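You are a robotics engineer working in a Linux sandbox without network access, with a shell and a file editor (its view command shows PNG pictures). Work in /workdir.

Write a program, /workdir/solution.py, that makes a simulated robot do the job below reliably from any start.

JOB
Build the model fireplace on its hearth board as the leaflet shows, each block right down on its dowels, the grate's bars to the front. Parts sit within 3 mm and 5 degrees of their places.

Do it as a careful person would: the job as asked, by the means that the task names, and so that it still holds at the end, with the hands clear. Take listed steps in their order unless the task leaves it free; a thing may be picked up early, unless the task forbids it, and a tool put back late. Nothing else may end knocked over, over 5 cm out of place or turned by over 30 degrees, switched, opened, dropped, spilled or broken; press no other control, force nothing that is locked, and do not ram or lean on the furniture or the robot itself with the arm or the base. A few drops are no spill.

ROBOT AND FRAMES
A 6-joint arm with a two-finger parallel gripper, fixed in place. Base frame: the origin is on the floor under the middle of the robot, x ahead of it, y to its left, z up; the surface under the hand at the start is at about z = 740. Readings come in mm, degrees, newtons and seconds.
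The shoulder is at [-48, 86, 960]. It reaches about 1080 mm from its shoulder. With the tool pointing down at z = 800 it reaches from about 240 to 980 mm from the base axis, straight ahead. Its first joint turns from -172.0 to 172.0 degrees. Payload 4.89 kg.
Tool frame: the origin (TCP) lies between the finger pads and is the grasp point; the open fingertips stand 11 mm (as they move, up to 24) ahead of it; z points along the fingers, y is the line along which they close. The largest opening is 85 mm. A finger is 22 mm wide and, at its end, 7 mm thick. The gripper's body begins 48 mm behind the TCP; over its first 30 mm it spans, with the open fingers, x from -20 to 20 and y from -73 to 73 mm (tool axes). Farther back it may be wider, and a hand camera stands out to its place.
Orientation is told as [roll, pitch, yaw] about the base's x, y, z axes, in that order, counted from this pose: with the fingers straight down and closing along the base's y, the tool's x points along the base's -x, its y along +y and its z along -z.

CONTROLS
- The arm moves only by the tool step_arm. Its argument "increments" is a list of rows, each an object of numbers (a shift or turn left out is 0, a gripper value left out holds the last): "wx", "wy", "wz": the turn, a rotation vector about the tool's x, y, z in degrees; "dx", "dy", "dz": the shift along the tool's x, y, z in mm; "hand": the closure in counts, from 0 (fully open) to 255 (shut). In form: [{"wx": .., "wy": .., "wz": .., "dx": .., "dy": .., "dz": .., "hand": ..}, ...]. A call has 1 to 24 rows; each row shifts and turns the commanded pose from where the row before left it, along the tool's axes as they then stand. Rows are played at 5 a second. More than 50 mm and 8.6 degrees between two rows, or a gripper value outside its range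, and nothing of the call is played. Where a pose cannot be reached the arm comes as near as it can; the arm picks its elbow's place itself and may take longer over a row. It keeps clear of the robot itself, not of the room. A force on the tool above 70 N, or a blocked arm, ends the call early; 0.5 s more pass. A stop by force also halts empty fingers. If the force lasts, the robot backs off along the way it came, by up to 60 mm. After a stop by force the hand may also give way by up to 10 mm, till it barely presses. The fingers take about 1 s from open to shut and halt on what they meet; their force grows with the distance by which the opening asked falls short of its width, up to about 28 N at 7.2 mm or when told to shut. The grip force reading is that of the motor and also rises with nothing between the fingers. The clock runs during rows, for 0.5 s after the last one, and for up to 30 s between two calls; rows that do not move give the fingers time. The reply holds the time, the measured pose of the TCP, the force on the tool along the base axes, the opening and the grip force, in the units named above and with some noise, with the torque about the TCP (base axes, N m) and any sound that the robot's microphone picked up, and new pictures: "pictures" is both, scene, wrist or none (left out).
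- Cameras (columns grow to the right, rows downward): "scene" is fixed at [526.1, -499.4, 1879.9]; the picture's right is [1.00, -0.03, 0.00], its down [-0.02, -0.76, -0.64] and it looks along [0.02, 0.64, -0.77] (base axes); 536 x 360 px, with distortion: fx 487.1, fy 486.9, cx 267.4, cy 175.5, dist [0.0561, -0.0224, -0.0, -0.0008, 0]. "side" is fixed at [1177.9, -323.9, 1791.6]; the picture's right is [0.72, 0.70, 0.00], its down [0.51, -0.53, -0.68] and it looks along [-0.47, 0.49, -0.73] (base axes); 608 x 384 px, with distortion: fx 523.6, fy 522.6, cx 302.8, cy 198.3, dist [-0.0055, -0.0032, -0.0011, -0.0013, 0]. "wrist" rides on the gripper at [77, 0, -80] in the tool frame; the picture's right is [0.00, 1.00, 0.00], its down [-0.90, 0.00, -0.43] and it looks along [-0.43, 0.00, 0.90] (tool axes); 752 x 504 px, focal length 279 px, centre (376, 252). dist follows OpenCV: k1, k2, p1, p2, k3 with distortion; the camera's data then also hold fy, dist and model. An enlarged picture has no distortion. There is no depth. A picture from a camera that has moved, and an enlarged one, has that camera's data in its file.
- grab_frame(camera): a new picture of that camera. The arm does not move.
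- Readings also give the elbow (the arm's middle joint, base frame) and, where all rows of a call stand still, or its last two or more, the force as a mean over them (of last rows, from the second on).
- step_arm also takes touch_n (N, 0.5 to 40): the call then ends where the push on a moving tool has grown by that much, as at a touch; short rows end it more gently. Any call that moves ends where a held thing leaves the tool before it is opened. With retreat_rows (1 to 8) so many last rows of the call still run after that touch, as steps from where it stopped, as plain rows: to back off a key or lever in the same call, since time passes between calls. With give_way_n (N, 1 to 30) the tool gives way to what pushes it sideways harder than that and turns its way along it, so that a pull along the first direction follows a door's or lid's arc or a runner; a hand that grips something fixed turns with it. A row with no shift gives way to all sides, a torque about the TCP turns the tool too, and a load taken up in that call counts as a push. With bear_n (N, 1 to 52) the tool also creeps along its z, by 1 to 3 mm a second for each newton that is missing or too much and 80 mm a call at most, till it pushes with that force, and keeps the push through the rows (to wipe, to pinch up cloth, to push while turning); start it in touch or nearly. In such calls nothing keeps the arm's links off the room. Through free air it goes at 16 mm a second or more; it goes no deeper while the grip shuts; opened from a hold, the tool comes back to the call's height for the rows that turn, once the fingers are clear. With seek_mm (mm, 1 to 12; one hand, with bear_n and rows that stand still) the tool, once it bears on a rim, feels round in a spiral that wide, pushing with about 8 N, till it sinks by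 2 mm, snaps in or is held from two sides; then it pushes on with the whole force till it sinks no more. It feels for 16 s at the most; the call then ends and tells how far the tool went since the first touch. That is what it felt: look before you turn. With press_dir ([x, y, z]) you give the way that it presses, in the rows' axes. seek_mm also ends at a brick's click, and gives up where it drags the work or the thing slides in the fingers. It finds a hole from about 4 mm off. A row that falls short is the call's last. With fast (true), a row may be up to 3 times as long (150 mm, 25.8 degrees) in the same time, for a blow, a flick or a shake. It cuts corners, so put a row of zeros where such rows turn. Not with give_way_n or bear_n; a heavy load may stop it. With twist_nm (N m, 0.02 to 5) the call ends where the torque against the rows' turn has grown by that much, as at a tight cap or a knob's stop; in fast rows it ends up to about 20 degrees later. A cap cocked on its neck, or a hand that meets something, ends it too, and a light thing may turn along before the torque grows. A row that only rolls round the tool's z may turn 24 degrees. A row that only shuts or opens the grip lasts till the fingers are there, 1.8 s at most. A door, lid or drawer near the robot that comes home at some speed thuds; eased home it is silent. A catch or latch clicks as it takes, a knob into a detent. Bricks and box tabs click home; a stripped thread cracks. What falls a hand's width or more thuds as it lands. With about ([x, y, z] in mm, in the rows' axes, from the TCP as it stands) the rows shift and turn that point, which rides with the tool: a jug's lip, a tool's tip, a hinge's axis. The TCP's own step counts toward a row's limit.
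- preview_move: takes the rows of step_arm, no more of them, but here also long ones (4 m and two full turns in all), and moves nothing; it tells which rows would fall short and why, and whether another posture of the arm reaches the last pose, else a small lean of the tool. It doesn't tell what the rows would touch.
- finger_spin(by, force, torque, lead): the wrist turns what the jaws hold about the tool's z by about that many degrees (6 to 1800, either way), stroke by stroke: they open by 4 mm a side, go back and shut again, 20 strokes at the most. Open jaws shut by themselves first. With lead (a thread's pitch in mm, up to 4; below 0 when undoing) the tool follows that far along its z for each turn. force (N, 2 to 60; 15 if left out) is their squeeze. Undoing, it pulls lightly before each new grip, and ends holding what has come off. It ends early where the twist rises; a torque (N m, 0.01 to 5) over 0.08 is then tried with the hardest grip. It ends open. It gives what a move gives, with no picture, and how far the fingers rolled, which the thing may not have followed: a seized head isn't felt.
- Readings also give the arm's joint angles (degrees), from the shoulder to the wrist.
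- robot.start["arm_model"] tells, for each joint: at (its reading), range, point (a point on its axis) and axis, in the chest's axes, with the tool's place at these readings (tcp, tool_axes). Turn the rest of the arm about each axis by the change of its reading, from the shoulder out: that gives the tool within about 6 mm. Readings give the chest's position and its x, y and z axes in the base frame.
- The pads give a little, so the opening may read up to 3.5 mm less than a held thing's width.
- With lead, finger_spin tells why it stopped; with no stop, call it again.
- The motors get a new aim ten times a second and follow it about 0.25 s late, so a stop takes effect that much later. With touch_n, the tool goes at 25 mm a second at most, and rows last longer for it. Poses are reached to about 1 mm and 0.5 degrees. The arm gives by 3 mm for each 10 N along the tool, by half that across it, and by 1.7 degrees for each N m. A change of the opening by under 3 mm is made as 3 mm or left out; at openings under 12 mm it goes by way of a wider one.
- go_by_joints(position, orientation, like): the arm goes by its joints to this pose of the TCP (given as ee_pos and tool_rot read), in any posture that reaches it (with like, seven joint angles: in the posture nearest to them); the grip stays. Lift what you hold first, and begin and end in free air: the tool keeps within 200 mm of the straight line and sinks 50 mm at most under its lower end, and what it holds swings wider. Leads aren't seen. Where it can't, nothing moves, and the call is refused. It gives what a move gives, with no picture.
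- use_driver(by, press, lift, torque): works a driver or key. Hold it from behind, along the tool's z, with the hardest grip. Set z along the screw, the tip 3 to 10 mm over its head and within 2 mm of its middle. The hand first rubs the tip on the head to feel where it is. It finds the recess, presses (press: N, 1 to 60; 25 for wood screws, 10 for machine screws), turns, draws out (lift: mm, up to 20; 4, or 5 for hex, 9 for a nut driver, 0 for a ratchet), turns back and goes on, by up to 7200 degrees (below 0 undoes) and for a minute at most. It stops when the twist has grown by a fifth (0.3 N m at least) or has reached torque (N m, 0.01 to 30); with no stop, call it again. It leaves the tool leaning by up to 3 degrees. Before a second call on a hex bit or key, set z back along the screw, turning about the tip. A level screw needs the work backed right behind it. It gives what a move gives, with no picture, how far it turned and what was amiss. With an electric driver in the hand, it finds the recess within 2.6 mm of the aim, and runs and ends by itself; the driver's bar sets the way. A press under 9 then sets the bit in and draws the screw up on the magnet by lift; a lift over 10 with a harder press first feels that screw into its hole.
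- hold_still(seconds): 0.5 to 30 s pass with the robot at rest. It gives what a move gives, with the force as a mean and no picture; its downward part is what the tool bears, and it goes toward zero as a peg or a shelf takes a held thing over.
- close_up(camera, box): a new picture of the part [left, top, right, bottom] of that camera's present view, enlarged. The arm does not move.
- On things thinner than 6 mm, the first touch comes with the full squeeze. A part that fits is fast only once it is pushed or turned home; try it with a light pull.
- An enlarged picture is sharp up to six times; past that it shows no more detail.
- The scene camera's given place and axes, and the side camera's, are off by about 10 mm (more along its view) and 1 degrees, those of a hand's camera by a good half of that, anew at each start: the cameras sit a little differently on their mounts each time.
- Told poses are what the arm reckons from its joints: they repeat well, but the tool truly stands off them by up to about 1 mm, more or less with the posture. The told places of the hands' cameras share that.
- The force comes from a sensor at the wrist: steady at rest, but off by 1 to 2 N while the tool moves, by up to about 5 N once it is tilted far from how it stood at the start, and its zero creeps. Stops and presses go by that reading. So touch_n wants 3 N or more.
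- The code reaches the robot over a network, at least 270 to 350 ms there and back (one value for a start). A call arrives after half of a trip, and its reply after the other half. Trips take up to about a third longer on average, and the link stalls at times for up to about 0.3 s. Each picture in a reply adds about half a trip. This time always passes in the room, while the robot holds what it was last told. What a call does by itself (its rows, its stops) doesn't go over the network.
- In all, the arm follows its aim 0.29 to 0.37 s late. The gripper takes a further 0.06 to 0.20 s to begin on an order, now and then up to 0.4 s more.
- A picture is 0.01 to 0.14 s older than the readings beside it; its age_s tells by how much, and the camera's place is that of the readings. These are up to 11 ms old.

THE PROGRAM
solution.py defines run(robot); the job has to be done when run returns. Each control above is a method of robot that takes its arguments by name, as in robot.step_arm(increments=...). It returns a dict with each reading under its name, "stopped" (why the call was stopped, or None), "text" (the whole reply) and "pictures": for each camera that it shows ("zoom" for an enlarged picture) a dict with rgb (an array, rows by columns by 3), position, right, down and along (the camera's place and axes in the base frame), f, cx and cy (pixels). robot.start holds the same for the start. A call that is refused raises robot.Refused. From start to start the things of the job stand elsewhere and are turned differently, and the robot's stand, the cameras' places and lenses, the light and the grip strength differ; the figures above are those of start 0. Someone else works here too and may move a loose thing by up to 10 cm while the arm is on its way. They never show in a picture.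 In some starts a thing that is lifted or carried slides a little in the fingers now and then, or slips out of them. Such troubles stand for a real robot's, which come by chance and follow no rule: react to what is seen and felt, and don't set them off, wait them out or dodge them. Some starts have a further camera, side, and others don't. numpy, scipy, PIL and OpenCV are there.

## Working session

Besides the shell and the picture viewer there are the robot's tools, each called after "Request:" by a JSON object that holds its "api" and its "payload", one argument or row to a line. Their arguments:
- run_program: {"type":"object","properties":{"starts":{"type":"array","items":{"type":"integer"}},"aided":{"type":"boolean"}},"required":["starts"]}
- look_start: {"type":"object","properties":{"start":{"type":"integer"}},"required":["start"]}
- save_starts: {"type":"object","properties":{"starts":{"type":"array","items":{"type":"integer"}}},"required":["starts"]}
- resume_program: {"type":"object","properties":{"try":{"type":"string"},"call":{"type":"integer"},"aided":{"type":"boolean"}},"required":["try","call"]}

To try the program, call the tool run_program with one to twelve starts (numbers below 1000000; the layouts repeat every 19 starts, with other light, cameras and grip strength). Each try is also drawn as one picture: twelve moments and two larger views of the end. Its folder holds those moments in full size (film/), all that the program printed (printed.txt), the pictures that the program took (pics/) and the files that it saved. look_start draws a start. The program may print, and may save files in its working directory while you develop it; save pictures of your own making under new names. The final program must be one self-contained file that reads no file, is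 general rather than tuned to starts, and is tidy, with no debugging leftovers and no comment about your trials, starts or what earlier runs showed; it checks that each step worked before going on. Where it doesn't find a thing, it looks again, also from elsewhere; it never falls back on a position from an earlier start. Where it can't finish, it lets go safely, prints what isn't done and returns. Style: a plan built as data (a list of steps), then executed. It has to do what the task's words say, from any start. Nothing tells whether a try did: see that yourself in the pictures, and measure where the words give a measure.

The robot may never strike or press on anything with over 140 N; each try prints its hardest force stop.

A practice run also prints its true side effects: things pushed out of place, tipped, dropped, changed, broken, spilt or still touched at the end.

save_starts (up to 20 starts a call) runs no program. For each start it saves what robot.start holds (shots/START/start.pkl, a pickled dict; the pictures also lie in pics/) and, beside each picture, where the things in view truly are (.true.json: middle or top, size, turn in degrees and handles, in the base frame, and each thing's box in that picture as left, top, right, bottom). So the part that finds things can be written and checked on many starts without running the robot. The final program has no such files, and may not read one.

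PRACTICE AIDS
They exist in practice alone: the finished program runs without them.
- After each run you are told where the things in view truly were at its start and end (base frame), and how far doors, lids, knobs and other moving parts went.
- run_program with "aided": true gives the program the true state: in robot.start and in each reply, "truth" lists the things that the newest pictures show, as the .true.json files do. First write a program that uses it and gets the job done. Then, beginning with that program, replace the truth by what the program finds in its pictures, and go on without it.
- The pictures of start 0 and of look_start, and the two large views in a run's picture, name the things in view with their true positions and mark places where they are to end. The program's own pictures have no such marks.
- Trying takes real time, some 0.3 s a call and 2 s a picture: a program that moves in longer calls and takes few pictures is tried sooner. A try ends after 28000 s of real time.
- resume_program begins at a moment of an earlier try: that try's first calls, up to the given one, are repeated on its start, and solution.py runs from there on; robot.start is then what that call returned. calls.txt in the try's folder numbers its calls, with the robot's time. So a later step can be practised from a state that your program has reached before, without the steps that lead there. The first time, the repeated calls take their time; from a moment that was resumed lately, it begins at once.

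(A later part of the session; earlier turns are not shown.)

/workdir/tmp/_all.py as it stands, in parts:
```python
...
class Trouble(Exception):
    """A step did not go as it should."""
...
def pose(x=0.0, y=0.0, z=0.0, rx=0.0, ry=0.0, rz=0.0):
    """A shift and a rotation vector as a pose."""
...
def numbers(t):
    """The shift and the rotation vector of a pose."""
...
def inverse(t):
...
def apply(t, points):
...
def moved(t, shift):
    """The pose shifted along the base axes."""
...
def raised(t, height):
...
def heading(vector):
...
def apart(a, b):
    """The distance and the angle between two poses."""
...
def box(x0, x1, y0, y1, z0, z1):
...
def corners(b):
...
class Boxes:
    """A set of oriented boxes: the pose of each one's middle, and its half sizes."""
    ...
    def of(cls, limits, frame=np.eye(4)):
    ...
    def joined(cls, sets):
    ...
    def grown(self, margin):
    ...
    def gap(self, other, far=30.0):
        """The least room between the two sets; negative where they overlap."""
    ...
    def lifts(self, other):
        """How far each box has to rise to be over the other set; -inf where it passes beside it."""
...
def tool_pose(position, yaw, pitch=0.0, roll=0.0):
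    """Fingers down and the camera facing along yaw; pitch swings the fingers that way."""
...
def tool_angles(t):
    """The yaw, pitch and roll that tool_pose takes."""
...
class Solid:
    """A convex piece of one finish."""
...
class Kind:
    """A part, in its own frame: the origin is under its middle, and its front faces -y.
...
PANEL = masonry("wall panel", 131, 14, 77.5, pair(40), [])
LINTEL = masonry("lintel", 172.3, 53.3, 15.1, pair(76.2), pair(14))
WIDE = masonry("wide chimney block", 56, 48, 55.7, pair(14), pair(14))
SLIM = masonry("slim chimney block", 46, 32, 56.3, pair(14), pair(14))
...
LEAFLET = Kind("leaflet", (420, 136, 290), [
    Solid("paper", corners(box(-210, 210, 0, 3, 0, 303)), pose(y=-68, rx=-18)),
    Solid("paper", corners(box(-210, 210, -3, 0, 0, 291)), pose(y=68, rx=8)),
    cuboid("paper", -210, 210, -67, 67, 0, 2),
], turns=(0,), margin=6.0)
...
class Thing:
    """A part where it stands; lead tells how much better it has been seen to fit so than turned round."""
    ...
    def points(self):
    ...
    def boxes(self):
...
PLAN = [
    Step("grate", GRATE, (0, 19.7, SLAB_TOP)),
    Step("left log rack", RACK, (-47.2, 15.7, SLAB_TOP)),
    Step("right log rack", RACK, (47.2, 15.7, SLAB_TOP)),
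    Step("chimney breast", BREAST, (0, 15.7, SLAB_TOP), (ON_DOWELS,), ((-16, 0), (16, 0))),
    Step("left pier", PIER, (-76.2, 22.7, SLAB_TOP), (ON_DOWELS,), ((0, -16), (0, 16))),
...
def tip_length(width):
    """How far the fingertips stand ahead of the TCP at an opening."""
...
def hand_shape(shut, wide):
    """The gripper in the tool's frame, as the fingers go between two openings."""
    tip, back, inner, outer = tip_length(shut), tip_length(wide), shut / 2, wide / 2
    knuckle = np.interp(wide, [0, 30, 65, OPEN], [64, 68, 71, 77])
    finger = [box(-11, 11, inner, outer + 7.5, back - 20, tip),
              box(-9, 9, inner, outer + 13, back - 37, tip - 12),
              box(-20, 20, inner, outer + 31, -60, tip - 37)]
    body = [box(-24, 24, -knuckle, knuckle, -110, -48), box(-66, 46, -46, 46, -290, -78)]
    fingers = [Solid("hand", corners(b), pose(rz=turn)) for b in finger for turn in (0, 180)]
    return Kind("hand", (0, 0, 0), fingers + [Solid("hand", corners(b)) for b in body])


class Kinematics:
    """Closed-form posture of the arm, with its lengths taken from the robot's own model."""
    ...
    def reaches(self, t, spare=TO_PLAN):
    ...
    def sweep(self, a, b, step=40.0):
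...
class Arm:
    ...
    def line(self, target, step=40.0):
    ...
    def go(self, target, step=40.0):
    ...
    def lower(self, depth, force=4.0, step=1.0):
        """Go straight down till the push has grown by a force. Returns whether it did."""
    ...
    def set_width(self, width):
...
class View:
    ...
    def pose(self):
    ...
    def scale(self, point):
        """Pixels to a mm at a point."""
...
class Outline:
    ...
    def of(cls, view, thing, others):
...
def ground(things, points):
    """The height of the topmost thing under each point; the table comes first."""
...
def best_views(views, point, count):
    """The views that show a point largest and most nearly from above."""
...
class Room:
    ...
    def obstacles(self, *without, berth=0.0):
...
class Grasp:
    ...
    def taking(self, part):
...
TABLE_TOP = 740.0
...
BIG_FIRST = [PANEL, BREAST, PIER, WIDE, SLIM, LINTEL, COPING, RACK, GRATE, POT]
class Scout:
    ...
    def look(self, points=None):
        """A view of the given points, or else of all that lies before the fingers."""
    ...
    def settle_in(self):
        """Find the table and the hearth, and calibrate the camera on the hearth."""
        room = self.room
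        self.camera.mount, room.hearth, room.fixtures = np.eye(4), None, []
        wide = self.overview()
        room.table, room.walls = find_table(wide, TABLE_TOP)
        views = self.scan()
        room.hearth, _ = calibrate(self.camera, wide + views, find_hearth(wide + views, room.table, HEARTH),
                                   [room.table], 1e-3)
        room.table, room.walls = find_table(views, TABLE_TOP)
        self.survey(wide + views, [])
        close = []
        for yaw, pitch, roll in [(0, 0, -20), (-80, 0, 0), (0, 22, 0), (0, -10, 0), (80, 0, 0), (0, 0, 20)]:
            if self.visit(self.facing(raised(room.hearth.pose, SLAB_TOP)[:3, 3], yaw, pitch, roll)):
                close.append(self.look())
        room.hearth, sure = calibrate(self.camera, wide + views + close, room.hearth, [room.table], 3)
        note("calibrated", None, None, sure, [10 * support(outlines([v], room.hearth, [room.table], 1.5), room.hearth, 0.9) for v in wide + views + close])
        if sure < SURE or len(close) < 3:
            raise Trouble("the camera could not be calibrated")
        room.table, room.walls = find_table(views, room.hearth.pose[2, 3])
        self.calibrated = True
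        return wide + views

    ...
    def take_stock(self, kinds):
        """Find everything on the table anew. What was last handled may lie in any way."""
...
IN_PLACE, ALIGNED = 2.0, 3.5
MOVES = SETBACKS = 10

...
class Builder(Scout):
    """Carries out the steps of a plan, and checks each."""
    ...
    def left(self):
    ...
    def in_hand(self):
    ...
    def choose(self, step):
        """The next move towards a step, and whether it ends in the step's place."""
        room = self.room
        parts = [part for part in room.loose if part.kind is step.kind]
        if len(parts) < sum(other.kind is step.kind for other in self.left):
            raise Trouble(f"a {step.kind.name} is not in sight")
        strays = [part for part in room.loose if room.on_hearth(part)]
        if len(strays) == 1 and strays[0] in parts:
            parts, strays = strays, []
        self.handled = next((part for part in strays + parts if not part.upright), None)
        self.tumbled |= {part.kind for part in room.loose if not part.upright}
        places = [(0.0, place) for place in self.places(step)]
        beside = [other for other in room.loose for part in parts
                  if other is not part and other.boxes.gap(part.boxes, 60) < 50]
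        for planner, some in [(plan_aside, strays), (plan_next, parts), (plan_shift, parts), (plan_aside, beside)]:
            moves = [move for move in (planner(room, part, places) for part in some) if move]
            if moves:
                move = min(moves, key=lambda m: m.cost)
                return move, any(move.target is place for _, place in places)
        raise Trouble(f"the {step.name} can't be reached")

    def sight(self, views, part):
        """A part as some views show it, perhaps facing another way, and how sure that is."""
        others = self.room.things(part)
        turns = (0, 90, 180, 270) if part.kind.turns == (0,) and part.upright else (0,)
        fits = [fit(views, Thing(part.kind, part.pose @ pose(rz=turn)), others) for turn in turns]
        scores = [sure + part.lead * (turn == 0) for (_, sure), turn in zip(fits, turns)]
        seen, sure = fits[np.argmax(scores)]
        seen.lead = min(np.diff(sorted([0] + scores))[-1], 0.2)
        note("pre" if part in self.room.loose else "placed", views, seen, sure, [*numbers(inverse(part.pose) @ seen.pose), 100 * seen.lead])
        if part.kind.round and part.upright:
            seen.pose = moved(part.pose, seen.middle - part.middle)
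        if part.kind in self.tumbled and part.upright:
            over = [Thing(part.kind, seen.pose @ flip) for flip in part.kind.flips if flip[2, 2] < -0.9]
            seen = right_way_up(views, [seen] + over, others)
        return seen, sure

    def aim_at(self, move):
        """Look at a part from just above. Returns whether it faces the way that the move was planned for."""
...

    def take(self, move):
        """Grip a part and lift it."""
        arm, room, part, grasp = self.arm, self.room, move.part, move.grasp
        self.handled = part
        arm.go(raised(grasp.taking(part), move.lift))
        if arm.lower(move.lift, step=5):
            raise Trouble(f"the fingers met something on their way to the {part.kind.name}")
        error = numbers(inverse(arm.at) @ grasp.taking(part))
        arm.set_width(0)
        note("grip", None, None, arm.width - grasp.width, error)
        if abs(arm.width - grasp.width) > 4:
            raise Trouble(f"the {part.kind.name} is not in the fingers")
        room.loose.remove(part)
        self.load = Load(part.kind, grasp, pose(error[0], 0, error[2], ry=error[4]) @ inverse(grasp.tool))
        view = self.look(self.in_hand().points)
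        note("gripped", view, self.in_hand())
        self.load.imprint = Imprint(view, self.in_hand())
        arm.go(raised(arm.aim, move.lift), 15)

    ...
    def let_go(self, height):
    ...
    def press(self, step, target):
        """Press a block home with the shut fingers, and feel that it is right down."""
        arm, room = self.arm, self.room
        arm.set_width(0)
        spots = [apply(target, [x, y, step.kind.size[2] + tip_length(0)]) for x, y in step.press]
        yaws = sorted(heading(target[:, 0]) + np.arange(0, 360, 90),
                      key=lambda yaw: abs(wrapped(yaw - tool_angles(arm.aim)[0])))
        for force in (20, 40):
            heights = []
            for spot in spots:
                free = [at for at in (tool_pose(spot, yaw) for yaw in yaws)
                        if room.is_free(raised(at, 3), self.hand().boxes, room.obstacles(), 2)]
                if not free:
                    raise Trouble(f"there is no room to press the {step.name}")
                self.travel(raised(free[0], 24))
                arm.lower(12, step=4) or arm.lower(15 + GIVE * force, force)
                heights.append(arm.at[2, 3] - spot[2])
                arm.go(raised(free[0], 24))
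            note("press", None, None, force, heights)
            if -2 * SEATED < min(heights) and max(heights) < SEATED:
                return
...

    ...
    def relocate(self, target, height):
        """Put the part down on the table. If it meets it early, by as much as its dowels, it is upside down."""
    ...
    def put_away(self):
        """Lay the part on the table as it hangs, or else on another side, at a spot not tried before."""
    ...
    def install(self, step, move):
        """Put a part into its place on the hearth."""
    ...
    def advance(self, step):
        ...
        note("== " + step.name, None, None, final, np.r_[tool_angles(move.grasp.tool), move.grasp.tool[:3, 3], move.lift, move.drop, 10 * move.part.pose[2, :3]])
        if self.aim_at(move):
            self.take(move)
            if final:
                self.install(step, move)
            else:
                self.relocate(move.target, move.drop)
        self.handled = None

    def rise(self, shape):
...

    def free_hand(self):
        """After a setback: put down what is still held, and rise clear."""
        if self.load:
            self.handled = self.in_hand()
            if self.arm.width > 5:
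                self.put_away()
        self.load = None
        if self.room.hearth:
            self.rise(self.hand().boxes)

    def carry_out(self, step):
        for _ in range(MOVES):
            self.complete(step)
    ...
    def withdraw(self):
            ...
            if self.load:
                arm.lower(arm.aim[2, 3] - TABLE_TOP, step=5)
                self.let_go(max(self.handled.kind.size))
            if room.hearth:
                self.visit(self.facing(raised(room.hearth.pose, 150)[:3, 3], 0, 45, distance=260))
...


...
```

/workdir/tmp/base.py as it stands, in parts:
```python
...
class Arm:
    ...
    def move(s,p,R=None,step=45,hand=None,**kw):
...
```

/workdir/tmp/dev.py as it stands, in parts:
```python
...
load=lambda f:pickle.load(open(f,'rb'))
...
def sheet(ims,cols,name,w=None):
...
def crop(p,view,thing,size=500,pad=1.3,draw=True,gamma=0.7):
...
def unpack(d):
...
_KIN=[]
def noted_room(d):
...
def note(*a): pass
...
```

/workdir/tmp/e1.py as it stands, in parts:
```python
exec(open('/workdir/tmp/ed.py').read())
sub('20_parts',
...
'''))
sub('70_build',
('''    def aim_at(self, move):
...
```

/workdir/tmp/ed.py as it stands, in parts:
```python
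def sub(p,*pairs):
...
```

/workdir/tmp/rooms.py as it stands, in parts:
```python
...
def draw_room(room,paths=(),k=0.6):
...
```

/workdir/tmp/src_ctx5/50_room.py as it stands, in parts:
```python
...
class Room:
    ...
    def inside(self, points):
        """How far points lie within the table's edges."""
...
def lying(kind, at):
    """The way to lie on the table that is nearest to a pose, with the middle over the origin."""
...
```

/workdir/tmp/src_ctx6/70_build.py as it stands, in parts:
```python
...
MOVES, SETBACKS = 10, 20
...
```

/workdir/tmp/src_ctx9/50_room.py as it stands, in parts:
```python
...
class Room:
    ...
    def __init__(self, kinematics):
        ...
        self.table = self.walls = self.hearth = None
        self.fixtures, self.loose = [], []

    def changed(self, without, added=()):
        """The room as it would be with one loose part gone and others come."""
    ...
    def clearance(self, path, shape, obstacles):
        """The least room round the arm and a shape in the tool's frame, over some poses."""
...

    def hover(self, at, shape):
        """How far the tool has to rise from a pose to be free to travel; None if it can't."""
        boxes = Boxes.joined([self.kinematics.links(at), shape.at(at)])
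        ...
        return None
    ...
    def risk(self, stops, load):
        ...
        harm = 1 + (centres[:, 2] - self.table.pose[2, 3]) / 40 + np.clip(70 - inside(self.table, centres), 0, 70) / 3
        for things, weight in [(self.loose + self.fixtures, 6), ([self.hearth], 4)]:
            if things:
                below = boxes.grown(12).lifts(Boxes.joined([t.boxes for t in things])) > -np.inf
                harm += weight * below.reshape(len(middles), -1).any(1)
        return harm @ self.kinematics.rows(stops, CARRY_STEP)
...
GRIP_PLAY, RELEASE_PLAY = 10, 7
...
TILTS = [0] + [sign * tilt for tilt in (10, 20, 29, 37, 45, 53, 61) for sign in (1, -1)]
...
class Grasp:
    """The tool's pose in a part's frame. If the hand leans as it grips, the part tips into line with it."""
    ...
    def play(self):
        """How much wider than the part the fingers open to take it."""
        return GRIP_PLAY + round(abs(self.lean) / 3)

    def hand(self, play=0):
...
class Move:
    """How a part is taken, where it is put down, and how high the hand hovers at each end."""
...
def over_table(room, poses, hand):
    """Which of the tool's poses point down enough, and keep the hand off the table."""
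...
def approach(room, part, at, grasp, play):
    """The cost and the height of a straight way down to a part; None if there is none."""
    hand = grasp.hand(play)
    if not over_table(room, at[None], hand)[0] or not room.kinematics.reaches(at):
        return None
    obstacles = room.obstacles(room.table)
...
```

View /workdir/tmp/o.png

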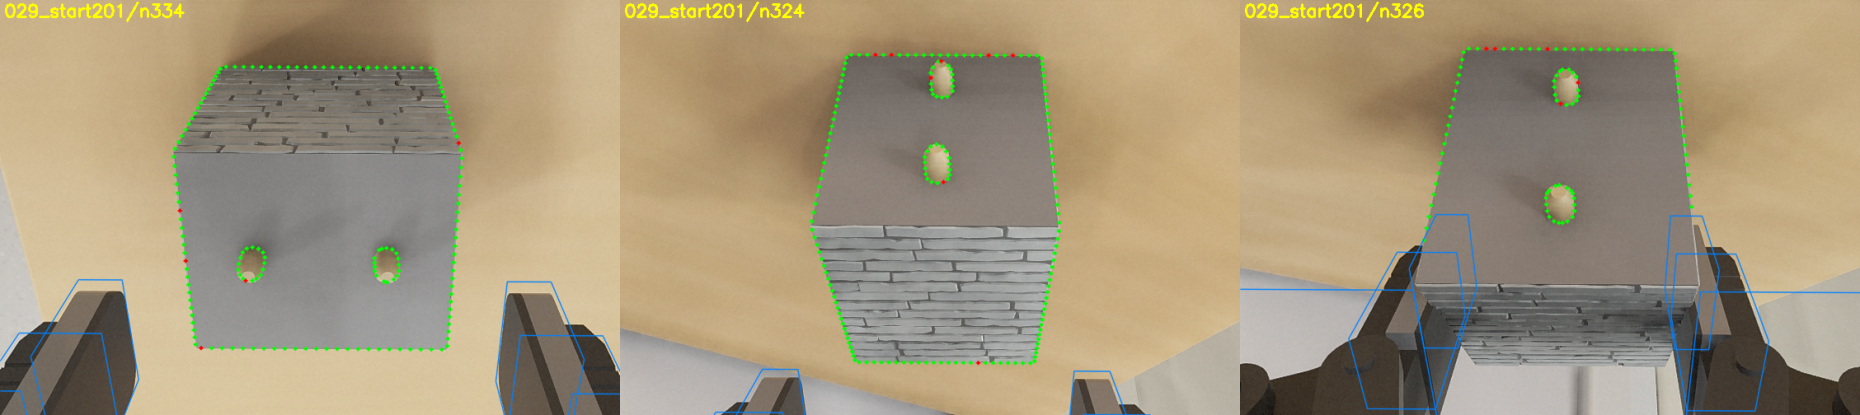

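```bash
cd /workdir && python3 tmp/sum.py runs/029_start204 runs/029_start205 | sed -E 's/S#[0-9]+:[0-9]+\/[0-9.]+//g; s/wide chimney block/W/g; s/; the commanded pose is now the measured one//g' | cut -c1-640; cat src/45_search* | sed -n '/^class Survey/,$p'
```

```text
== runs/029_start204
  cal 0.78 8.4 
c36 grate DROPPED fire grate row 4/16#9 0.0 [-128.5, -159.3, 20.3] TROUBLE fall  fallen fire grate#12 0.89 [8.8, 0.0, 0.2, 10.0]  LANDED fire grate#14 3.34 [-148.1, -170.6, 9.8, 0.0]
c73 grate LOOK#16 [320.0]..: stand 0.2
c97 left log rac DROPPED log rack row 2/13#32 0.0 [-39.7, -135.1, 22.3] TROUBLE fall  fallen log rack#35 0.2 [1.1, -9.7, -1.5, -1.7]  LANDED log rack#37 0.65 [-251.5, -98.4, 10.8, 0.0] LANDED log rack#38 0.99 [-25.9, -157.8, 10.8, 0.0]
c143 left log rac PRE#42 0.0 TROUBLE the log rack is no longer where it was 
c167 left log rac LOOK#46 [199.0]: stand -0.8
c187 right log ra: stand 0.5
c207 chimney brea DROPPED chimney breast row 15/16#70 0.0 [-0.0, 15.7, 88.3] TROUBLE fall  fallen chimney breast#73 0.22 [1.2, 0.7, -9.9, 1.0] fallen chimney breast#74 0.22 [2.0, -0.4, 1.2, 9.9]  LANDED chimney breast#76 999.0 [55.2, 29.6, 69.8, 90.0] PLACED#77 0.13 [3.8, -1.0, -3.6, 2.3] TROUBLE the grate is not to be seen in its place  fallen chimney breast#80 0.29 [1.7, -0.0, -10.0, -0.1] fallen fire grate#81 0.49 [4.3, 0.3, -10.0, 0.2] fallen chimney breast#82 0.37 [2.1, 0.0, -9.8, -2.1] fallen fire grate#83 0.28 [0.0, -3.3, -3.7, -8.7] fallen chimney breast#84 0.23 [2.6, -1.6, 1.2, 9.8] fallen fire grate#85 0.49 [0.0, 7.8, -4.8
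c355 grate (shift) LOOK#102 [129.0] PRE#103 0.69 held#106 0.92 (0.0 0.0 0.0)  [2.4 0.5 1.5] y -0 t 2: stand 3.0
c372 grate (shift) DROPPED log rack row 4/10#114 0.0 [-10.7, -97.6, 41.3] TROUBLE fall  fallen log rack#117 0.7 [7.1, 0.0, 0.0, 10.0]  LANDED log rack#119 0.49 [7.2, -95.4, 10.8, 0.0] LANDED log rack#120 0.97 [-48.0, 16.2, 47.8, 0.0]
c420 grate (shift): stand 0.2
c439 grate DROPPED fire grate row 6/11#135 0.0 [-42.0, -45.4, 63.2] TROUBLE fall  fallen fire grate#138 0.83 [7.9, 0.0, 0.1, 10.0]  LANDED fire grate#140 3.35 [-45.1, -50.1, 29.8, 0.0]
c486 grate (shift)..: stand 0.3 TROUBLE the grate can't be reached  TROUBLE the grate can't be reached  TROUBLE the grate can't be reached  TROUBLE the grate can't be reached  TROUBLE the grate can't be reached end#161 0.0 []
== runs/029_start205
  cal 0.74 7.0 
c36 grate LOOK#5 [148.0]...... stand 0.2
c61 left log rac LOOK#20 [213.0] TROUBLE something has been moved 
c80 left log rac LOOK#24 [221.0] held#28 0.74 (0.0 0.0 0.0)  [1.9 0.1 -0.2] y 0 t 0: stand 0.1
c100 right log ra.: stand 0.1
c121 chimney brea.: p3:2.8 p12:0.2 PRESS20 [0.1, -0.1]
c156 left pier DROPPED brick pier row 20/21#63 0.0 [-76.2, 22.7, 88.3] TROUBLE fall  fallen brick pier#66 0.66 [6.3, -10.0, -0.1, -0.0]  LANDED brick pier#68 3.69 [-555.3, -94.2, 42.3, 0.0] LANDED brick pier#69 3.63 [-117.3, -136.9, 10.3, 90.0] PLACED#70 0.4 [4.0, 3.0, 0.4, 20.0] TROUBLE the left log rack is not to be seen in its  fallen brick pier#73 0.21 [1.5, 0.9, 10.0, 0.0] fallen log rack#74 0.67 [6.7, 0.2, 0.0, 10.0] fallen brick pier#75 0.62 [6.4, -10.0, -0.1, 0.0] fallen log rack#76 0.64 [5.4, 0.1, 0.2, 10.0] fallen log rack#77 0.0 [0.0, -4.4, 4.3, -7.8] fallen log rack#78 0.1 [0.0, -6.7, 7.3, -1.4] 
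c268 left log rac DROPPED log rack row 0/1#86 0.0 [-47.2, 15.7, 136.4] TROUBLE fall  fallen brick pier#89 0.16 [1.3, 10.0, -0.4, 0.4] fallen log rack#90 0.61 [2.3, 3.0, -9.5, -0.1]  LANDED log rack#92 1.03 [-66.8, -7.1, 53.3, 90.0] LANDED log rack#93 1.04 [47.2, 15.0, 48.3, 0.0] PLACED#94 0.58 [0.1, -0.3, 0.3, 16.0]
c314 left log rac (shift) LOOK#96 [137.0]:: stand 1.8
c332 left log rac (shift) DROPPED log rack row 7/21#109 0.0 [34.3, -138.1, 32.4] TROUBLE fall  fallen log rack#112 0.75 [7.5, 0.1, -10.0, -0.1]  LANDED log rack#114 0.72 [24.8, -128.8, 12.3, 90.0] LANDED log rack#115 1.0 [47.1, 15.1, 48.3, 0.0] PLACED#116 0.58 [-0.4, -0.1, 0.2, 15.0]
c378 left log rac (shift) !stop c389: stopped in row 20: LEFT [  37.  TROUBLE stopped in row 20: the held thing left the  fallen log rack#124 0.66 [6.4, 0.0, -0.0, 10.0] 
c414 left log rac DROPPED log rack row 11/14#131 0.0 [-37.6, -30.1, 136.7] TROUBLE fall  fallen log rack#134 0.16 [0.0, 4.9, -7.5, -4.4] fallen log rack#135 0.32 [1.6, 2.8, -9.1, 3.2]  LANDED log rack#137 542.61 [-48.7, -370.2, -321.7, 48.0] LANDED log rack#138 1.05 [47.2, 15.0, 48.3, 0.0] PLACED#139 0.59 [-0.2, -0.2, -0.0, 17.7] TROUBLE a log rack is not in sight  fallen log rack#142 0.28 [0.0, 3.9, 2.8, -8.8] fallen log rack#143 0.25 [1.5, 8.9, 0.8, 4.5]  LANDED log rack#145 542.76 [-48.8, -370.4, -321.7, 48.0] LANDED log rack#146 1.18 [47.2, 14.8, 48.3, 0.0] TROUBLE a log rack is not in sight  fallen brick pier#149 0.39 [3.1, -0.
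class Survey:
    """What stands on the table, from the space that the views leave when the bare top is cut away."""

    LEVELS = [*range(0, 88, 4), *range(88, 200, 12)]

    def __init__(self, views, known, likely):
        self.views, self.known, self.likely = [], list(known), list(likely)
        self.table = known[0]
        self.grid = Grid(self.table.pose, *self.table.kind.size[:2], 2.0)
        self.heights = np.full(self.grid.shape[::-1], self.LEVELS[-1])
        self.add(views)

    def add(self, views):
        self.views += views
        for view in views:
            bare = cv2.erode(view.bare_table, disc(3))
            for below, height in itertools.pairwise(self.LEVELS):
                self.heights[(self.heights >= height) & (self.grid.lay(view, bare, height) > 0)] = below

    def unexplained(self, height):
        """For each cell, how many views show something unknown at a height."""
        return sum(self.grid.lay(v, v.unexplained(self.known), height) for v in self.views)

    def layer(self, height, beside):
        """At a height: the share of the views that show something unknown, and their edges there."""
        area, edges, count = 0, 0, 0.5
        for view in self.views:
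            free = 1 - view.silhouette(beside + [view.hand])
            laid = self.grid.lay(view, np.dstack([view.lines, view.unexplained(self.known), free]), height)
            turn = np.exp(2j * np.radians(heading(view.pose[:3, 0] @ self.grid.frame[:3, :3])))
            edges = edges + (laid[..., 0] - 1j * laid[..., 1]) * laid[..., 3] * np.complex64(turn)
            area, count = area + laid[..., 2], count + laid[..., 3]
        return area / count, edges / count

    def match(self, kind, guesses, least=SURE, count=3, reaches=(6, 3, 1.5, 1)):
        """The guess that the pictures bear out best, fitted to them; None if they bear out none."""
        things = [t for t in self.likely if t.kind is kind] + [Thing(kind, at) for at in guesses]
        fits = [fit(best_views(self.views, t.middle, count), t, self.known, reaches) for t in things]
        taken = Boxes.joined([t.boxes for t in self.known[2:]])
        for thing, sure in sorted(fits, key=lambda f: -f[1]):
            if sure > least and thing.boxes.gap(taken) > -DOWEL - 1:
                note_sure(thing, sure)
                self.known.append(thing)
                return thing
        return None

    def guesses(self, kind):
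        """Where a part that stands upright may be, by its top face."""
        length, width, height = kind.size
        area, edges = self.layer(height, self.known[2:])
        return [at @ pose(rz=turn) for at in self.grid.rectangles(area, length, width, 3, edges=edges)
                for turn in range(0, 360 // len(kind.turns), 180 if abs(length - width) > 8 else 90)]

    def locate(self, kind, place):
        """Roughly where a part lies that has fallen far or near from a place."""
        return Fall(self.views, self.known, kind, place).likeliest(75)[:3, 3]

    def propose(self, kind, place):
        """Add how a part most likely lies at a place to the poses that are worth trying."""
        fall = Fall(self.views, self.known, kind, place)
        at, views, known = fall.likeliest(35), fall.views[:4], fall.known
        flips = [Thing(kind, at @ flip) for flip in kind.flips]
        depths = np.array([fall.sunk(flip.points) for flip in flips])
        fits = dict(fit(views, flip, known, (4, 2, 1.5, 1), ANYHOW)
                    for flip in itertools.compress(flips, depths < depths.min() + DOWEL - 2))
        part = right_way_up(views, list(fits), known)
        sure = fits[part]
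        level = moved(lying(kind, part.pose)[0], np.r_[part.middle[:2], ground(known, [part.middle])])
        flat, flat_sure = fit(views, Thing(kind, level), known, (2, 1.5, 1))
        note("fallen " + kind.name, None, part, sure, [10 * flat_sure, *part.pose[2, :3] * 10])
        self.likely.append(flat if apart(level, part.pose)[1] < 4 and flat_sure > 0.7 * sure else part)

    def find_fixtures(self):
        """The roll of tape, and the leaflet by the front of its foot, as the table behind it can't be seen."""
        length, depth, _ = LEAFLET.size
        feet = [at @ pose(rz=180 * (at[:3, 1] @ self.table.pose[:3, 1] < 0)) @ pose(y=depth / 4)
                for at in self.grid.rectangles(np.float32(self.heights > 0), length, depth / 2, 3)]
        self.match(LEAFLET, feet, SURE, 8, (14, 8, 4))
        self.match(TAPE, self.guesses(TAPE), FAINT, 3, (14, 8, 4, 2))

    def leftovers(self, views=2):
        """The spots where at least so many views show something unknown."""
        unknown = np.uint8((self.heights > 0) & (self.unexplained(6) >= views))
        return blobs(cv2.morphologyEx(cv2.morphologyEx(unknown, cv2.MORPH_CLOSE, disc(3)), cv2.MORPH_OPEN, disc(5)), 30)

    def clutter(self):
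        """Boxes round whatever else stands on the table; a small spot is low, or under a part its shadow."""
        solids, level = [], self.table.pose[2, 3]
        for blob in self.leftovers():
            at, size, _ = self.grid.outline(blob)
            if size < 45 and ground(self.known[:1] + self.known[2:], [at[:3, 3]]) > level + 1:
                continue
            for low, high in [(0, 30), (30, 60), (60, 90), (90, 200)]:
                if low < 2 * size and (blob & (self.heights > low)).sum() > 20:
                    at, length, width = self.grid.outline(blob & (self.heights > low))
                    solids.append(Solid("stone", corners(block(length + 10, width + 10, high)), at))
        return [Thing(Kind("clutter", (0, 0, 0), solids), np.eye(4))] if solids else []
```

```bash
cd /workdir && ls runs/029_start204 | grep survey | tail -3; cat > tmp/t62.py <<'E'
exec(open('/workdir/tmp/rooms.py').read())
import os
def state(f):
    run=os.path.dirname(f); _KIN[:]=[Kinematics(load(run+'/start.pkl'))]
    d=load(f); room=noted_room(d)
    for t in room.fixtures:
        if t.kind.name=='clutter': t.kind.margin=0
    b=Builder.__new__(Builder); b.room=room; b.plan=PLAN; b.tumbled=set(); b.done=[s for s in PLAN if s.name in d['done']]
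    return d,b
if __name__=='__main__':
  ims=[]
  for f in sys.argv[1:]:
    d,b=state(f); room=b.room; back=inverse(room.hearth.pose); print(f,d['done'])
    for t in room.loose:
        if np.linalg.norm(apply(back,t.middle)[:2])<200: print('  ',t.kind.name,apply(back,t.middle),t.pose[2,:3],round(heading((back@t.pose)[:,0])),round(t.boxes.gap(room.obstacles(room.table,t),99),1))
    for t in room.fixtures:
        if t.kind.name=='clutter': print('   clutter',[(apply(back,p[:3,3]).round().tolist(),h.round().tolist()) for p,h in zip(t.boxes.poses,t.boxes.halves) if np.linalg.norm(apply(back,p[:3,3])[:2])<300])
    t0=time.time()
    try: m,final=b.choose(b.left[0]); print('  ->',m.part.kind.name,final,m.grasp.width,apply(back,m.target[:3,3]),m.target[2,:3],round(m.cost,1),tool_angles(m.grasp.taking(m.part)))
    except Trouble as e: print('  ',e)
    print('   %.0f s'%(time.time()-t0)); ims.append(draw_room(room))
  cv2.imwrite('/workdir/tmp/o.png',np.vstack(ims))
E
python3 tmp/t62.py $(ls runs/029_start204/*survey.pkl | tail -1) runs/029_start202/n024_survey.pkl runs/029_start207/n151_survey.pkl
```

```text
n155_survey.pkl
n157_survey.pkl
n159_survey.pkl
runs/029_start204/n159_survey.pkl ['left log rack']
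   log rack [-109.02 -148.49   10.5 ] [0. 0. 1.] 28 63.4
   fire grate [-44.75 -49.96  26.5 ] [0. 0. 1.] 32 -0.0
   clutter []
   the grate can't be reached
   1 s
runs/029_start202/n024_survey.pkl []
   log rack [-193.29   12.86   10.5 ] [0. 0. 1.] 79 28.7
   chimney pot [ 12.3  181.73  11.5 ] [0. 0. 1.] -131 75.0
   fire grate [29.29 83.29 10.  ] [0. 1. 0.] -79 0.2
   clutter []
   the grate can't be reached
   1 s
runs/029_start207/n151_survey.pkl ['grate', 'left log rack', 'right log rack', 'chimney breast', 'left pier', 'right pier']
   wall panel [-64.65  96.27  39.26] [0.   0.34 0.94] -172 -3.2
   clutter []
   the wall panel can't be reached
   14 s
```

```bash
cd /workdir && cat tmp/ed.py && grep -n "def ground" -A12 src/45_search* && grep -n "def inside" -A6 src/*.py && sed -n '330,400p' src/40_vision*
```

```text
def sub(p,*pairs):
    p='/workdir/src/'+p+'.py'; s=open(p).read()
    for a,b in pairs:
        assert s.count(a)==1,(p,s.count(a),a); s=s.replace(a,b)
    open(p,'w').write(s)
def between(p,a,b,new):
    p='/workdir/src/'+p+'.py'; s=open(p).read(); i=s.index(a); j=s.index(b,i) if b else len(s)
    open(p,'w').write(s[:i]+new+s[j:])
95:def ground(things, points):
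96-    """The height of the topmost thing under each point; the table comes first."""
97-    probes = Boxes([pose(*point[:2]) for point in points], np.zeros((len(points), 3)))
98-    return np.maximum(probes.lifts(Boxes.joined([t.boxes for t in things])), things[0].pose[2, 3])
99-
100-
101-def best_views(views, point, count):
102-    """The views that show a point largest and most nearly from above."""
103-    showing = [v for v in views if v.shows(v.pixels(point), 15)]
104-    return sorted(showing, key=lambda v: -v.scale(point) * unit(v.pose[:3, 3] - point)[2] ** 4)[:count]
105-
106-
107-def find_hearth(views, table, kind):
src/45_search.py:90:def inside(table, points):
src/45_search.py-91-    """How far points lie within the table's edges."""
src/45_search.py-92-    return (table.kind.body[1, :2] - np.abs(apply(inverse(table.pose), points)[..., :2])).min(-1)
src/45_search.py-93-
src/45_search.py-94-
src/45_search.py-95-def ground(things, points):
src/45_search.py-96-    """The height of the topmost thing under each point; the table comes first."""
        self.points = apply(inverse(view.hand.pose), view.pose[:3, 3] + view.rays(pixels) * depth[:, None])
        self.edges = View.sample(edges, pixels)
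        self.rig = inverse(view.pose) @ view.hand.pose
        middle = self.points.mean(0)
        sight = middle - inverse(self.rig)[:3, 3]
        self.frame = pose(*middle, ry=np.degrees(np.arctan2(sight[0], sight[2])))

    def slides(self, values):
        """Shifts across and along the line of sight and turns between the pads, as poses of the tool."""
        turns = {angle: pose(ry=angle) for angle in np.unique(values[:, 2])}
        poses = np.array([turns[angle] for angle in values[:, 2]])
        poses[:, [0, 2], 3] = values[:, :2]
        return self.frame @ poses @ inverse(self.frame)

    def likeness(self, view, edges, values, stride=1):
        """How well a view shows the imprint after each slide; the grip's own picture would give 1."""
        poses = view.pose @ self.rig @ self.slides(values)
        points = self.points[::stride] @ poses[:, :3, :3].transpose(0, 2, 1) + poses[:, None, :3, 3]
        found = View.sample(edges, view.pixels(points))
        return (found * self.edges[::stride]).sum((1, 2)) / np.square(self.edges[::stride]).sum()

    def slide(self, view):
        """How the part has moved along the pads, in the tool's frame, and how sure that is."""
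        sharp = view.edges(1.5)
        grid = np.array(list(itertools.product(np.arange(-8, 12, 0.5), np.arange(-9, 16, 1.5), range(-14, 15))))
        rough = self.likeness(view, cv2.GaussianBlur(sharp, (0, 0), 2.5), grid, 1 + len(self.points) // 200)
        best = np.vstack([np.zeros(3), grid[np.argsort(-rough)[:12]]])
        around = np.array(list(itertools.product((0, -1, 1), (0, -3, 3), (0, -2, 2))))
        for step in (0.2, 0.2, 0.2, 0.1, 0.1, 0.1, 0.05, 0.05, 0.025, 0.025):
            tried = best[:, None] + step * around
            scores = self.likeness(view, sharp, tried.reshape(-1, 3)).reshape(len(best), -1)
            best = tried[np.arange(len(best)), scores.argmax(1)]
        still = self.likeness(view, sharp, np.zeros((1, 3)))[0]
        slide = self.slides(best)[scores.max(1).argmax()] if scores.max() > 1.08 * still else np.eye(4)
        return slide, scores.max()
```

```bash
cd /workdir && cat > tmp/e9.py <<'E'
exec(open('/workdir/tmp/ed.py').read())
sub('30_arm',('''    fingers = [Solid("hand", corners(b), pose(rz=turn)) for b in finger for turn in (0, 180)]
    return Kind("hand", (0, 0, 0), fingers + [Solid("hand", corners(b)) for b in body])
''','''    slant = pose(y=outer + 32, z=tip - 50, rx=np.degrees(np.arcsin((knuckle - outer - 32) / 47)))
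    fingers = [Solid("hand", corners(b), pose(rz=turn)) for b in finger for turn in (0, 180)]
    levers = [Solid("hand", corners(box(-15, 15, -14, 0, -47, 0)), pose(rz=turn) @ slant) for turn in (0, 180)]
    return Kind("hand", (0, 0, 0), fingers + levers + [Solid("hand", corners(b)) for b in body])
'''))
sub('50_room',
('''        self.fixtures, self.loose = [], []
''','''        self.fixtures, self.loose, self.barred = [], [], []
'''),
('''    def hover(self, at, shape):
''','''    def is_barred(self, at):
        """Whether the hand has met something on its way to much the same pose."""
        return any(max(apart(at, other)) < 14 for other in self.barred)

    def hover(self, at, shape):
'''),
('''        for things, weight in [(self.loose + self.fixtures, 6), ([self.hearth], 4)]:
            if things:
                below = boxes.grown(12).lifts(Boxes.joined([t.boxes for t in things])) > -np.inf
''','''        others = self.loose + self.fixtures
        for things, within, weight in [(others, 12, 5), (others, 45, 1.5), ([self.hearth], 12, 3), ([self.hearth], 35, 1.5)]:
            if things:
                below = boxes.grown(within).lifts(Boxes.joined([t.boxes for t in things])) > -np.inf
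'''),
('''    if not over_table(room, at[None], hand)[0] or not room.kinematics.reaches(at):
''','''    if not over_table(room, at[None], hand)[0] or not room.kinematics.reaches(at) or room.is_barred(at):
'''))
open('/workdir/src/50_room.py','a').write('''
def slides(room, part, level):
    """Where a part could slide to from a level pose and be easier to take, the best first."""
    body, obstacles = Boxes.of(part.kind.body).grown(-2), room.obstacles(part, room.table)
    ways = np.array([apply(pose(rz=turn), room.hearth.pose[:3, 0]) for turn in range(0, 360, 10)])
    ring = np.vstack([radius * ways[::3] for radius in (12, 24, 36)])

    def blocked(shifts):
        return np.maximum(body.at([moved(level, shift) for shift in shifts]).lifts(obstacles), 0)

    def cost(shift):
        middle = part.middle + shift
        remote = max(np.linalg.norm(middle - room.kinematics.origin) - 850, 70 - inside(room.table, middle), 0)
        fall = np.ptp(ground([room.table, room.hearth], [part.middle, middle]))
        return (blocked(shift + ring) > 0).mean() + (remote + fall) / 100 + np.linalg.norm(shift) / 800

    found = [(0.0, level)] if apart(level, part.pose)[1] > 8 and not blocked([np.zeros(3)]).any() else []
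    for way in ways:
        shifts = np.outer(np.arange(0, 260, 10), way)
        free = np.cumsum(np.diff(blocked(shifts)) > 0.5) == 0
        found += sorted(((cost(s), moved(level, s)) for s in shifts[1:][free]), key=lambda f: f[0])[:1]
    return [at for value, at in sorted(found, key=lambda f: f[0])[:6] if value < cost(np.zeros(3)) - 0.03]


def plan_drag(room, part, places):
    """The move that draws a part, under the shut fingertips, away from what it lies or leans against."""
    kind, rest = part.kind, room.changed(part)
    upward = max(np.vstack([np.eye(3), -np.eye(3)]), key=lambda axis: part.pose[2, :3] @ axis) * kind.size / 2
    foot, top = apply(part.pose, kind.body.mean(0) + [-upward, upward])
    level = moved(lying(kind, part.pose)[0], [*foot[:2], part.points[:, 2].min()])
    targets = slides(room, part, level)
    for tilt, back, yaw in itertools.product(TILTS[:7] if targets else [], (0, 6, 11), range(0, 360, 30)):
        tip = raised(tool_pose(top, heading(room.hearth.pose[:, 0]) + yaw, tilt), 11 * abs(np.sin(np.radians(tilt))))
        at = tip @ pose(x=back, z=-tip_length(0))
        grasp = Grasp(inverse(part.pose) @ at, 0, 0.0)
        start = approach(rest, part, at, grasp, 0)
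        for target in targets if start else []:
            end = moved(at, (apply(target @ inverse(part.pose), top) - top) * [1, 1, 0])
            path, drop = room.kinematics.sweep(at, end, 10), rest.hover(end, grasp.hand())
            if path and drop is not None and rest.clearance(path, grasp.hand(), rest.obstacles()) > 1.2:
                return Move(part, grasp, target, start[1], drop + 40, 0.0)
    return None

''')
sub('70_build',
('MOVES = SETBACKS = 10','MOVES, SETBACKS = 10, 14'),
('''        for planner, some in [(plan_aside, strays), (plan_next, parts), (plan_shift, parts), (plan_aside, beside)]:
''','''        for planner, some in [(plan_aside, strays), (plan_next, parts), (plan_shift, parts),
                              (plan_aside, beside), (plan_drag, strays), (plan_drag, parts)]:
'''),
('''        if part.kind in self.tumbled and part.upright:
''','''        if part.kind in self.tumbled and part.upright and any(rest[2, 2] < -0.99 for rest in part.kind.rests):
'''),
('''        if arm.lower(move.lift, step=5):
            raise Trouble(f"the fingers met something on their way to the {part.kind.name}")
        error''','''        self.reach_down(move, 0)
        error'''),
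('''        self.handled = part
        arm.go(raised(grasp.taking(part), move.lift))
        self.reach_down''','''        self.reach_down'''),
('''    def take(self, move):
''','''    def reach_down(self, move, short):
        """Lower the fingers to a part, or so far short of it."""
        self.handled, at = move.part, move.grasp.taking(move.part)
        self.arm.go(raised(at, move.lift))
        if self.arm.lower(move.lift - short, step=5):
            self.room.barred.append(at)
            raise Trouble(f"the fingers met something on their way to the {move.part.kind.name}")

    def drag(self, move):
        """Draw a part along under the fingertips, and find it again."""
        arm = self.arm
        self.reach_down(move, 12)
        if not arm.lower(24, 7):
            raise Trouble(f"the fingertips do not meet the {move.part.kind.name}")
        tip = apply(move.grasp.tool, [0, 0, tip_length(0)])
        shift = (apply(move.target, tip) - apply(move.part.pose, tip)) * [1, 1, 0]
        arm.play(arm.line(moved(arm.aim, shift), 3), touch_n=15)
        note("dragged", self.look(), Thing(move.part.kind, move.target), 0, [*shift, *arm.reading["force"]])
        move.part.pose = move.target
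        arm.go(raised(arm.aim, move.drop), 15)
        self.take_stock([step.kind for step in self.left])

    def take(self, move):
'''),
('''        if self.aim_at(move):
            self.take(move)
            if final:
                self.install(step, move)
            else:
                self.relocate(move.target, move.drop)
        self.handled = None
''','''        if not self.aim_at(move):
            return
        if not move.grasp.width:
            self.drag(move)
        elif final:
            self.take(move)
            self.install(step, move)
        else:
            self.take(move)
            self.relocate(move.target, move.drop)
        self.handled = None
'''),
('''            self.handled = self.in_hand()
            if self.arm.width > 5:
                self.put_away()
        self.load = None
''','''            self.handled = self.in_hand()
            slipped = "left the tool" in (arm.reading["stopped"] or "")
            arm.set_width(0)
            if not slipped and abs(arm.width - self.load.grasp.width) < 4:
                self.put_away()
            elif arm.width > 5:
                self.leave_here()
        self.load = None
'''),
('''        """After a setback: put down what is still held, and rise clear."""
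''','''        """After a setback: put down what is still held, and rise clear."""
        arm = self.arm
'''),
('''    def free_hand(self):
''','''    def leave_here(self):
        """Lower what is in the fingers till it meets something, and open them."""
        arm = self.arm
        arm.lower(arm.aim[2, 3] - TABLE_TOP, step=3)
        arm.set_width(arm.width + GRIP_PLAY)
        self.handled, self.load = self.in_hand(), None

    def free_hand(self):
'''),
('''                arm.lower(arm.aim[2, 3] - TABLE_TOP, step=5)
                self.let_go(max(self.handled.kind.size))
''','''                self.leave_here()
                self.free_hand()
'''),
('''        arm, room = self.arm, self.room
        with contextlib.suppress(Trouble):
''','''        room = self.room
        with contextlib.suppress(Trouble):
'''))
sub('50_room',('''        return GRIP_PLAY + round(abs(self.lean) / 3)
''','''        return GRIP_PLAY + round(abs(self.lean) / 3) if self.width else 0
'''))
E
python3 tmp/e9.py && tail -5 src/50_room.py && python3 tmp/t62.py runs/029_start204/n159_survey.pkl runs/029_start202/n024_survey.pkl runs/029_start207/n151_survey.pkl runs/029_start200/n174_survey.pkl; python3 - <<'E'
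exec(open('/workdir/tmp/dev.py').read())
for k in BIG_FIRST: print(k.name,[r[2,:3].round(2).tolist() for r in k.rests])
E
```

```text
            path, drop = room.kinematics.sweep(at, end, 10), rest.hover(end, grasp.hand())
            if path and drop is not None and rest.clearance(path, grasp.hand(), rest.obstacles()) > 1.2:
                return Move(part, grasp, target, start[1], drop + 40, 0.0)
    return None

runs/029_start204/n159_survey.pkl ['left log rack']
   log rack [-109.02 -148.49   10.5 ] [0. 0. 1.] 28 63.4
   fire grate [-44.75 -49.96  26.5 ] [0. 0. 1.] 32 -0.0
   clutter []
  -> fire grate False 0 [-57.61 -65.28  20.  ] [0. 0. 1.] 0.0 [-69.35  -0.     0.  ]
   1 s
runs/029_start202/n024_survey.pkl []
   log rack [-193.29   12.86   10.5 ] [0. 0. 1.] 79 28.7
   chimney pot [ 12.3  181.73  11.5 ] [0. 0. 1.] -131 75.0
   fire grate [29.29 83.29 10.  ] [0. 1. 0.] -79 0.2
   clutter []
  -> fire grate False 0 [ 15.66 119.21  10.  ] [0. 1. 0.] 0.0 [147.97  -0.     0.  ]
   2 s
runs/029_start207/n151_survey.pkl ['grate', 'left log rack', 'right log rack', 'chimney breast', 'left pier', 'right pier']
   wall panel [-64.65  96.27  39.26] [0.   0.34 0.94] -172 -3.2
   clutter []
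   the wall panel can't be reached
   16 s
runs/029_start200/n174_survey.pkl ['grate', 'left log rack', 'right log rack', 'chimney breast', 'left pier', 'right pier']
   wide chimney block [-187.46  -60.42   27.85] [0. 0. 1.] 176 22.5
   wall panel [-11.94  81.94  38.75] [0. 0. 1.] 179 6.4
   clutter []
  -> wall panel True 14 [ 0.  42.2 37. ] [0. 0. 1.] 5.7 [132.41  -0.     0.  ]
   5 s
wall panel [[0.0, 0.0, 1.0], [0.0, 1.0, 0.0], [-1.0, 0.0, 0.0], [0.0, 0.0, -1.0]]
chimney breast [[0.0, 0.0, 1.0], [0.0, 1.0, 0.08], [1.0, 0.0, 0.0], [-1.0, 0.0, 0.0], [0.0, -1.0, 0.0], [0.0, 0.94, -0.34], [0.0, 0.0, -1.0]]
brick pier [[0.0, 0.0, 1.0], [0.0, 1.0, 0.0], [1.0, 0.0, 0.0], [0.0, -0.27, -0.96]]
wide chimney block [[0.0, 0.0, 1.0], [1.0, 0.0, 0.0], [0.0, -1.0, 0.0], [0.48, 0.0, -0.88], [0.0, -0.29, -0.96]]
slim chimney block [[0.0, 0.0, 1.0], [1.0, 0.0, 0.0], [0.0, -1.0, 0.0], [0.0, -0.43, -0.9]]
lintel [[0.0, 0.0, 1.0], [1.0, 0.0, 0.0], [0.0, -1.0, 0.0], [0.0, -0.26, -0.96]]
chimney coping [[0.0, 0.0, 1.0], [0.0, 1.0, 0.0], [-1.0, 0.0, 0.0], [0.0, 0.34, -0.94], [-0.25, 0.0, -0.97]]
log rack [[0.0, 0.0, 1.0], [-1.0, 0.0, 0.0], [1.0, 0.0, 0.0], [0.0, -1.0, 0.0], [0.0, 1.0, 0.0], [0.0, 0.0, -1.0]]
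fire grate [[0.0, 0.0, 1.0], [0.0, 1.0, 0.0], [0.0, -1.0, 0.0], [1.0, 0.02, -0.0], [-1.0, 0.02, -0.0], [0.0, 0.41, -0.91]]
chimney pot [[0.0, 0.0, 1.0], [0.0, -1.0, 0.0], [0.0, 0.0, -1.0]]
```

```bash
cd /workdir && cat > tmp/t63.py <<'E'
__name__='x'
exec(open('/workdir/tmp/t62.py').read())
d,b=state('/workdir/runs/029_start207/n151_survey.pkl'); room=b.room; back=inverse(room.hearth.pose)
part=[t for t in room.loose if t.kind is PANEL][0]; kind=PANEL; rest=room.changed(part)
lf=[t for t in room.fixtures if t.kind is LEAFLET][0]; print(numbers(back@lf.pose), [(t['centre'],t['yaw'],t['tilt']) for t in d['truth'] if t['name']=='leaflet'], lf.middle)
upward = max(np.vstack([np.eye(3), -np.eye(3)]), key=lambda axis: part.pose[2, :3] @ axis) * kind.size / 2
foot, top = apply(part.pose, kind.body.mean(0) + [-upward, upward]); print(apply(back,[foot,top]),apply(inverse(lf.pose),[foot,top]))
level = moved(lying(kind, part.pose)[0], [*foot[:2], part.points[:, 2].min()])
print([numbers(back@t) for t in slides(room,part,level)])
print(Boxes.of(kind.body).grown(-2).at(level).gap(room.hearth.boxes),Boxes.of(kind.body).at(level).gap(lf.boxes))
hand=hand_shape(0,0).boxes
for tilt in TILTS[:7]:
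  for bk in (0,11):
    row=[]
    for yaw in range(0,360,30):
        tip = raised(tool_pose(top, heading(room.hearth.pose[:, 0]) + yaw, tilt), 11 * abs(np.sin(np.radians(tilt))))
        at = tip @ pose(x=bk, z=-tip_length(0))
        row.append('%3.0f%s'%(rest.clearance([at],hand,rest.obstacles(room.table)),' ' if room.kinematics.reaches(at) else 'x'))
    print(tilt,bk,*row)
vs=unpack(d); vs=sorted(best_views(vs,part.middle,30),key=lambda v:-v.scale(part.middle))[:3]
sheet([crop(v.picture,v,part,500,1.6,False) for v in vs],3,'/workdir/tmp/o.png')
E
python3 tmp/t63.py
```

```text
[-39.99 167.27   0.     0.     0.     7.67] [([735.0, 565.0, 885.0], -45.0, 0)] [739.01 563.15 885.3 ]
[[-62.91  83.24   2.81]
 [-66.39 109.29  75.71]] [[-33.92 -80.22   2.81]
 [-33.9  -53.94  75.71]]
[array([ -62.91,   83.24,    0.33,   -0.  ,   -0.  , -172.28]), array([ 107.09,   83.24,    0.33,   -0.  ,   -0.  , -172.28]), array([ -53.06,   81.51,    0.33,   -0.  ,   -0.  , -172.28])]
2.259365674934159 5.156770389052859
0 0 -37  -39  -41  -33  -39  -37  -37  -39  -47  -28x -36  -44 
0 11 -38  -35  -33  -22  -29  -31  -36  -43  -39  -32x -31  -51 
10 0 -40  -33  -23  -11  -19  -27  -34  -44  -41  -44x -42  -44 
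10 11 -42  -29  -16   -2  -10  -21  -33  -49  -50  -43x -49  -51 
-10 0 -34  -44  -57  -52  -57  -51  -40  -33  -39  -44x -44  -29 
-10 11 -35  -40  -48  -41  -47  -44  -38  -36  -47  -47x -53  -35 
20 0 -43  -27   -7   -4   -5  -18  -31  -50  -56  -56x -60x -52 
20 11 -45  -24   -0    4    2  -14  -31  -55  -65x -67x -70x -59 
-20 0 -31  -50  -72  -76x -78x -63  -43  -27  -20  -21x -23  -18 
-20 11 -32  -45  -63  -65x -68  -56  -40  -29  -27  -30x -31  -23 
29 0 -46  -23   -4   -3   -4  -11  -32  -55  -83x -90x -92x -65 
29 11 -49  -21   -2    4  -10   -7  -32  -60  -92x -101x -102x -72x
-29 0 -32  -56  -100x -97x -109x -78  -46  -23   -4   -3x  -4  -11 
-29 11 -31  -51  -91x -99x -100x -71  -43  -24  -10  -10x -11  -15 
```

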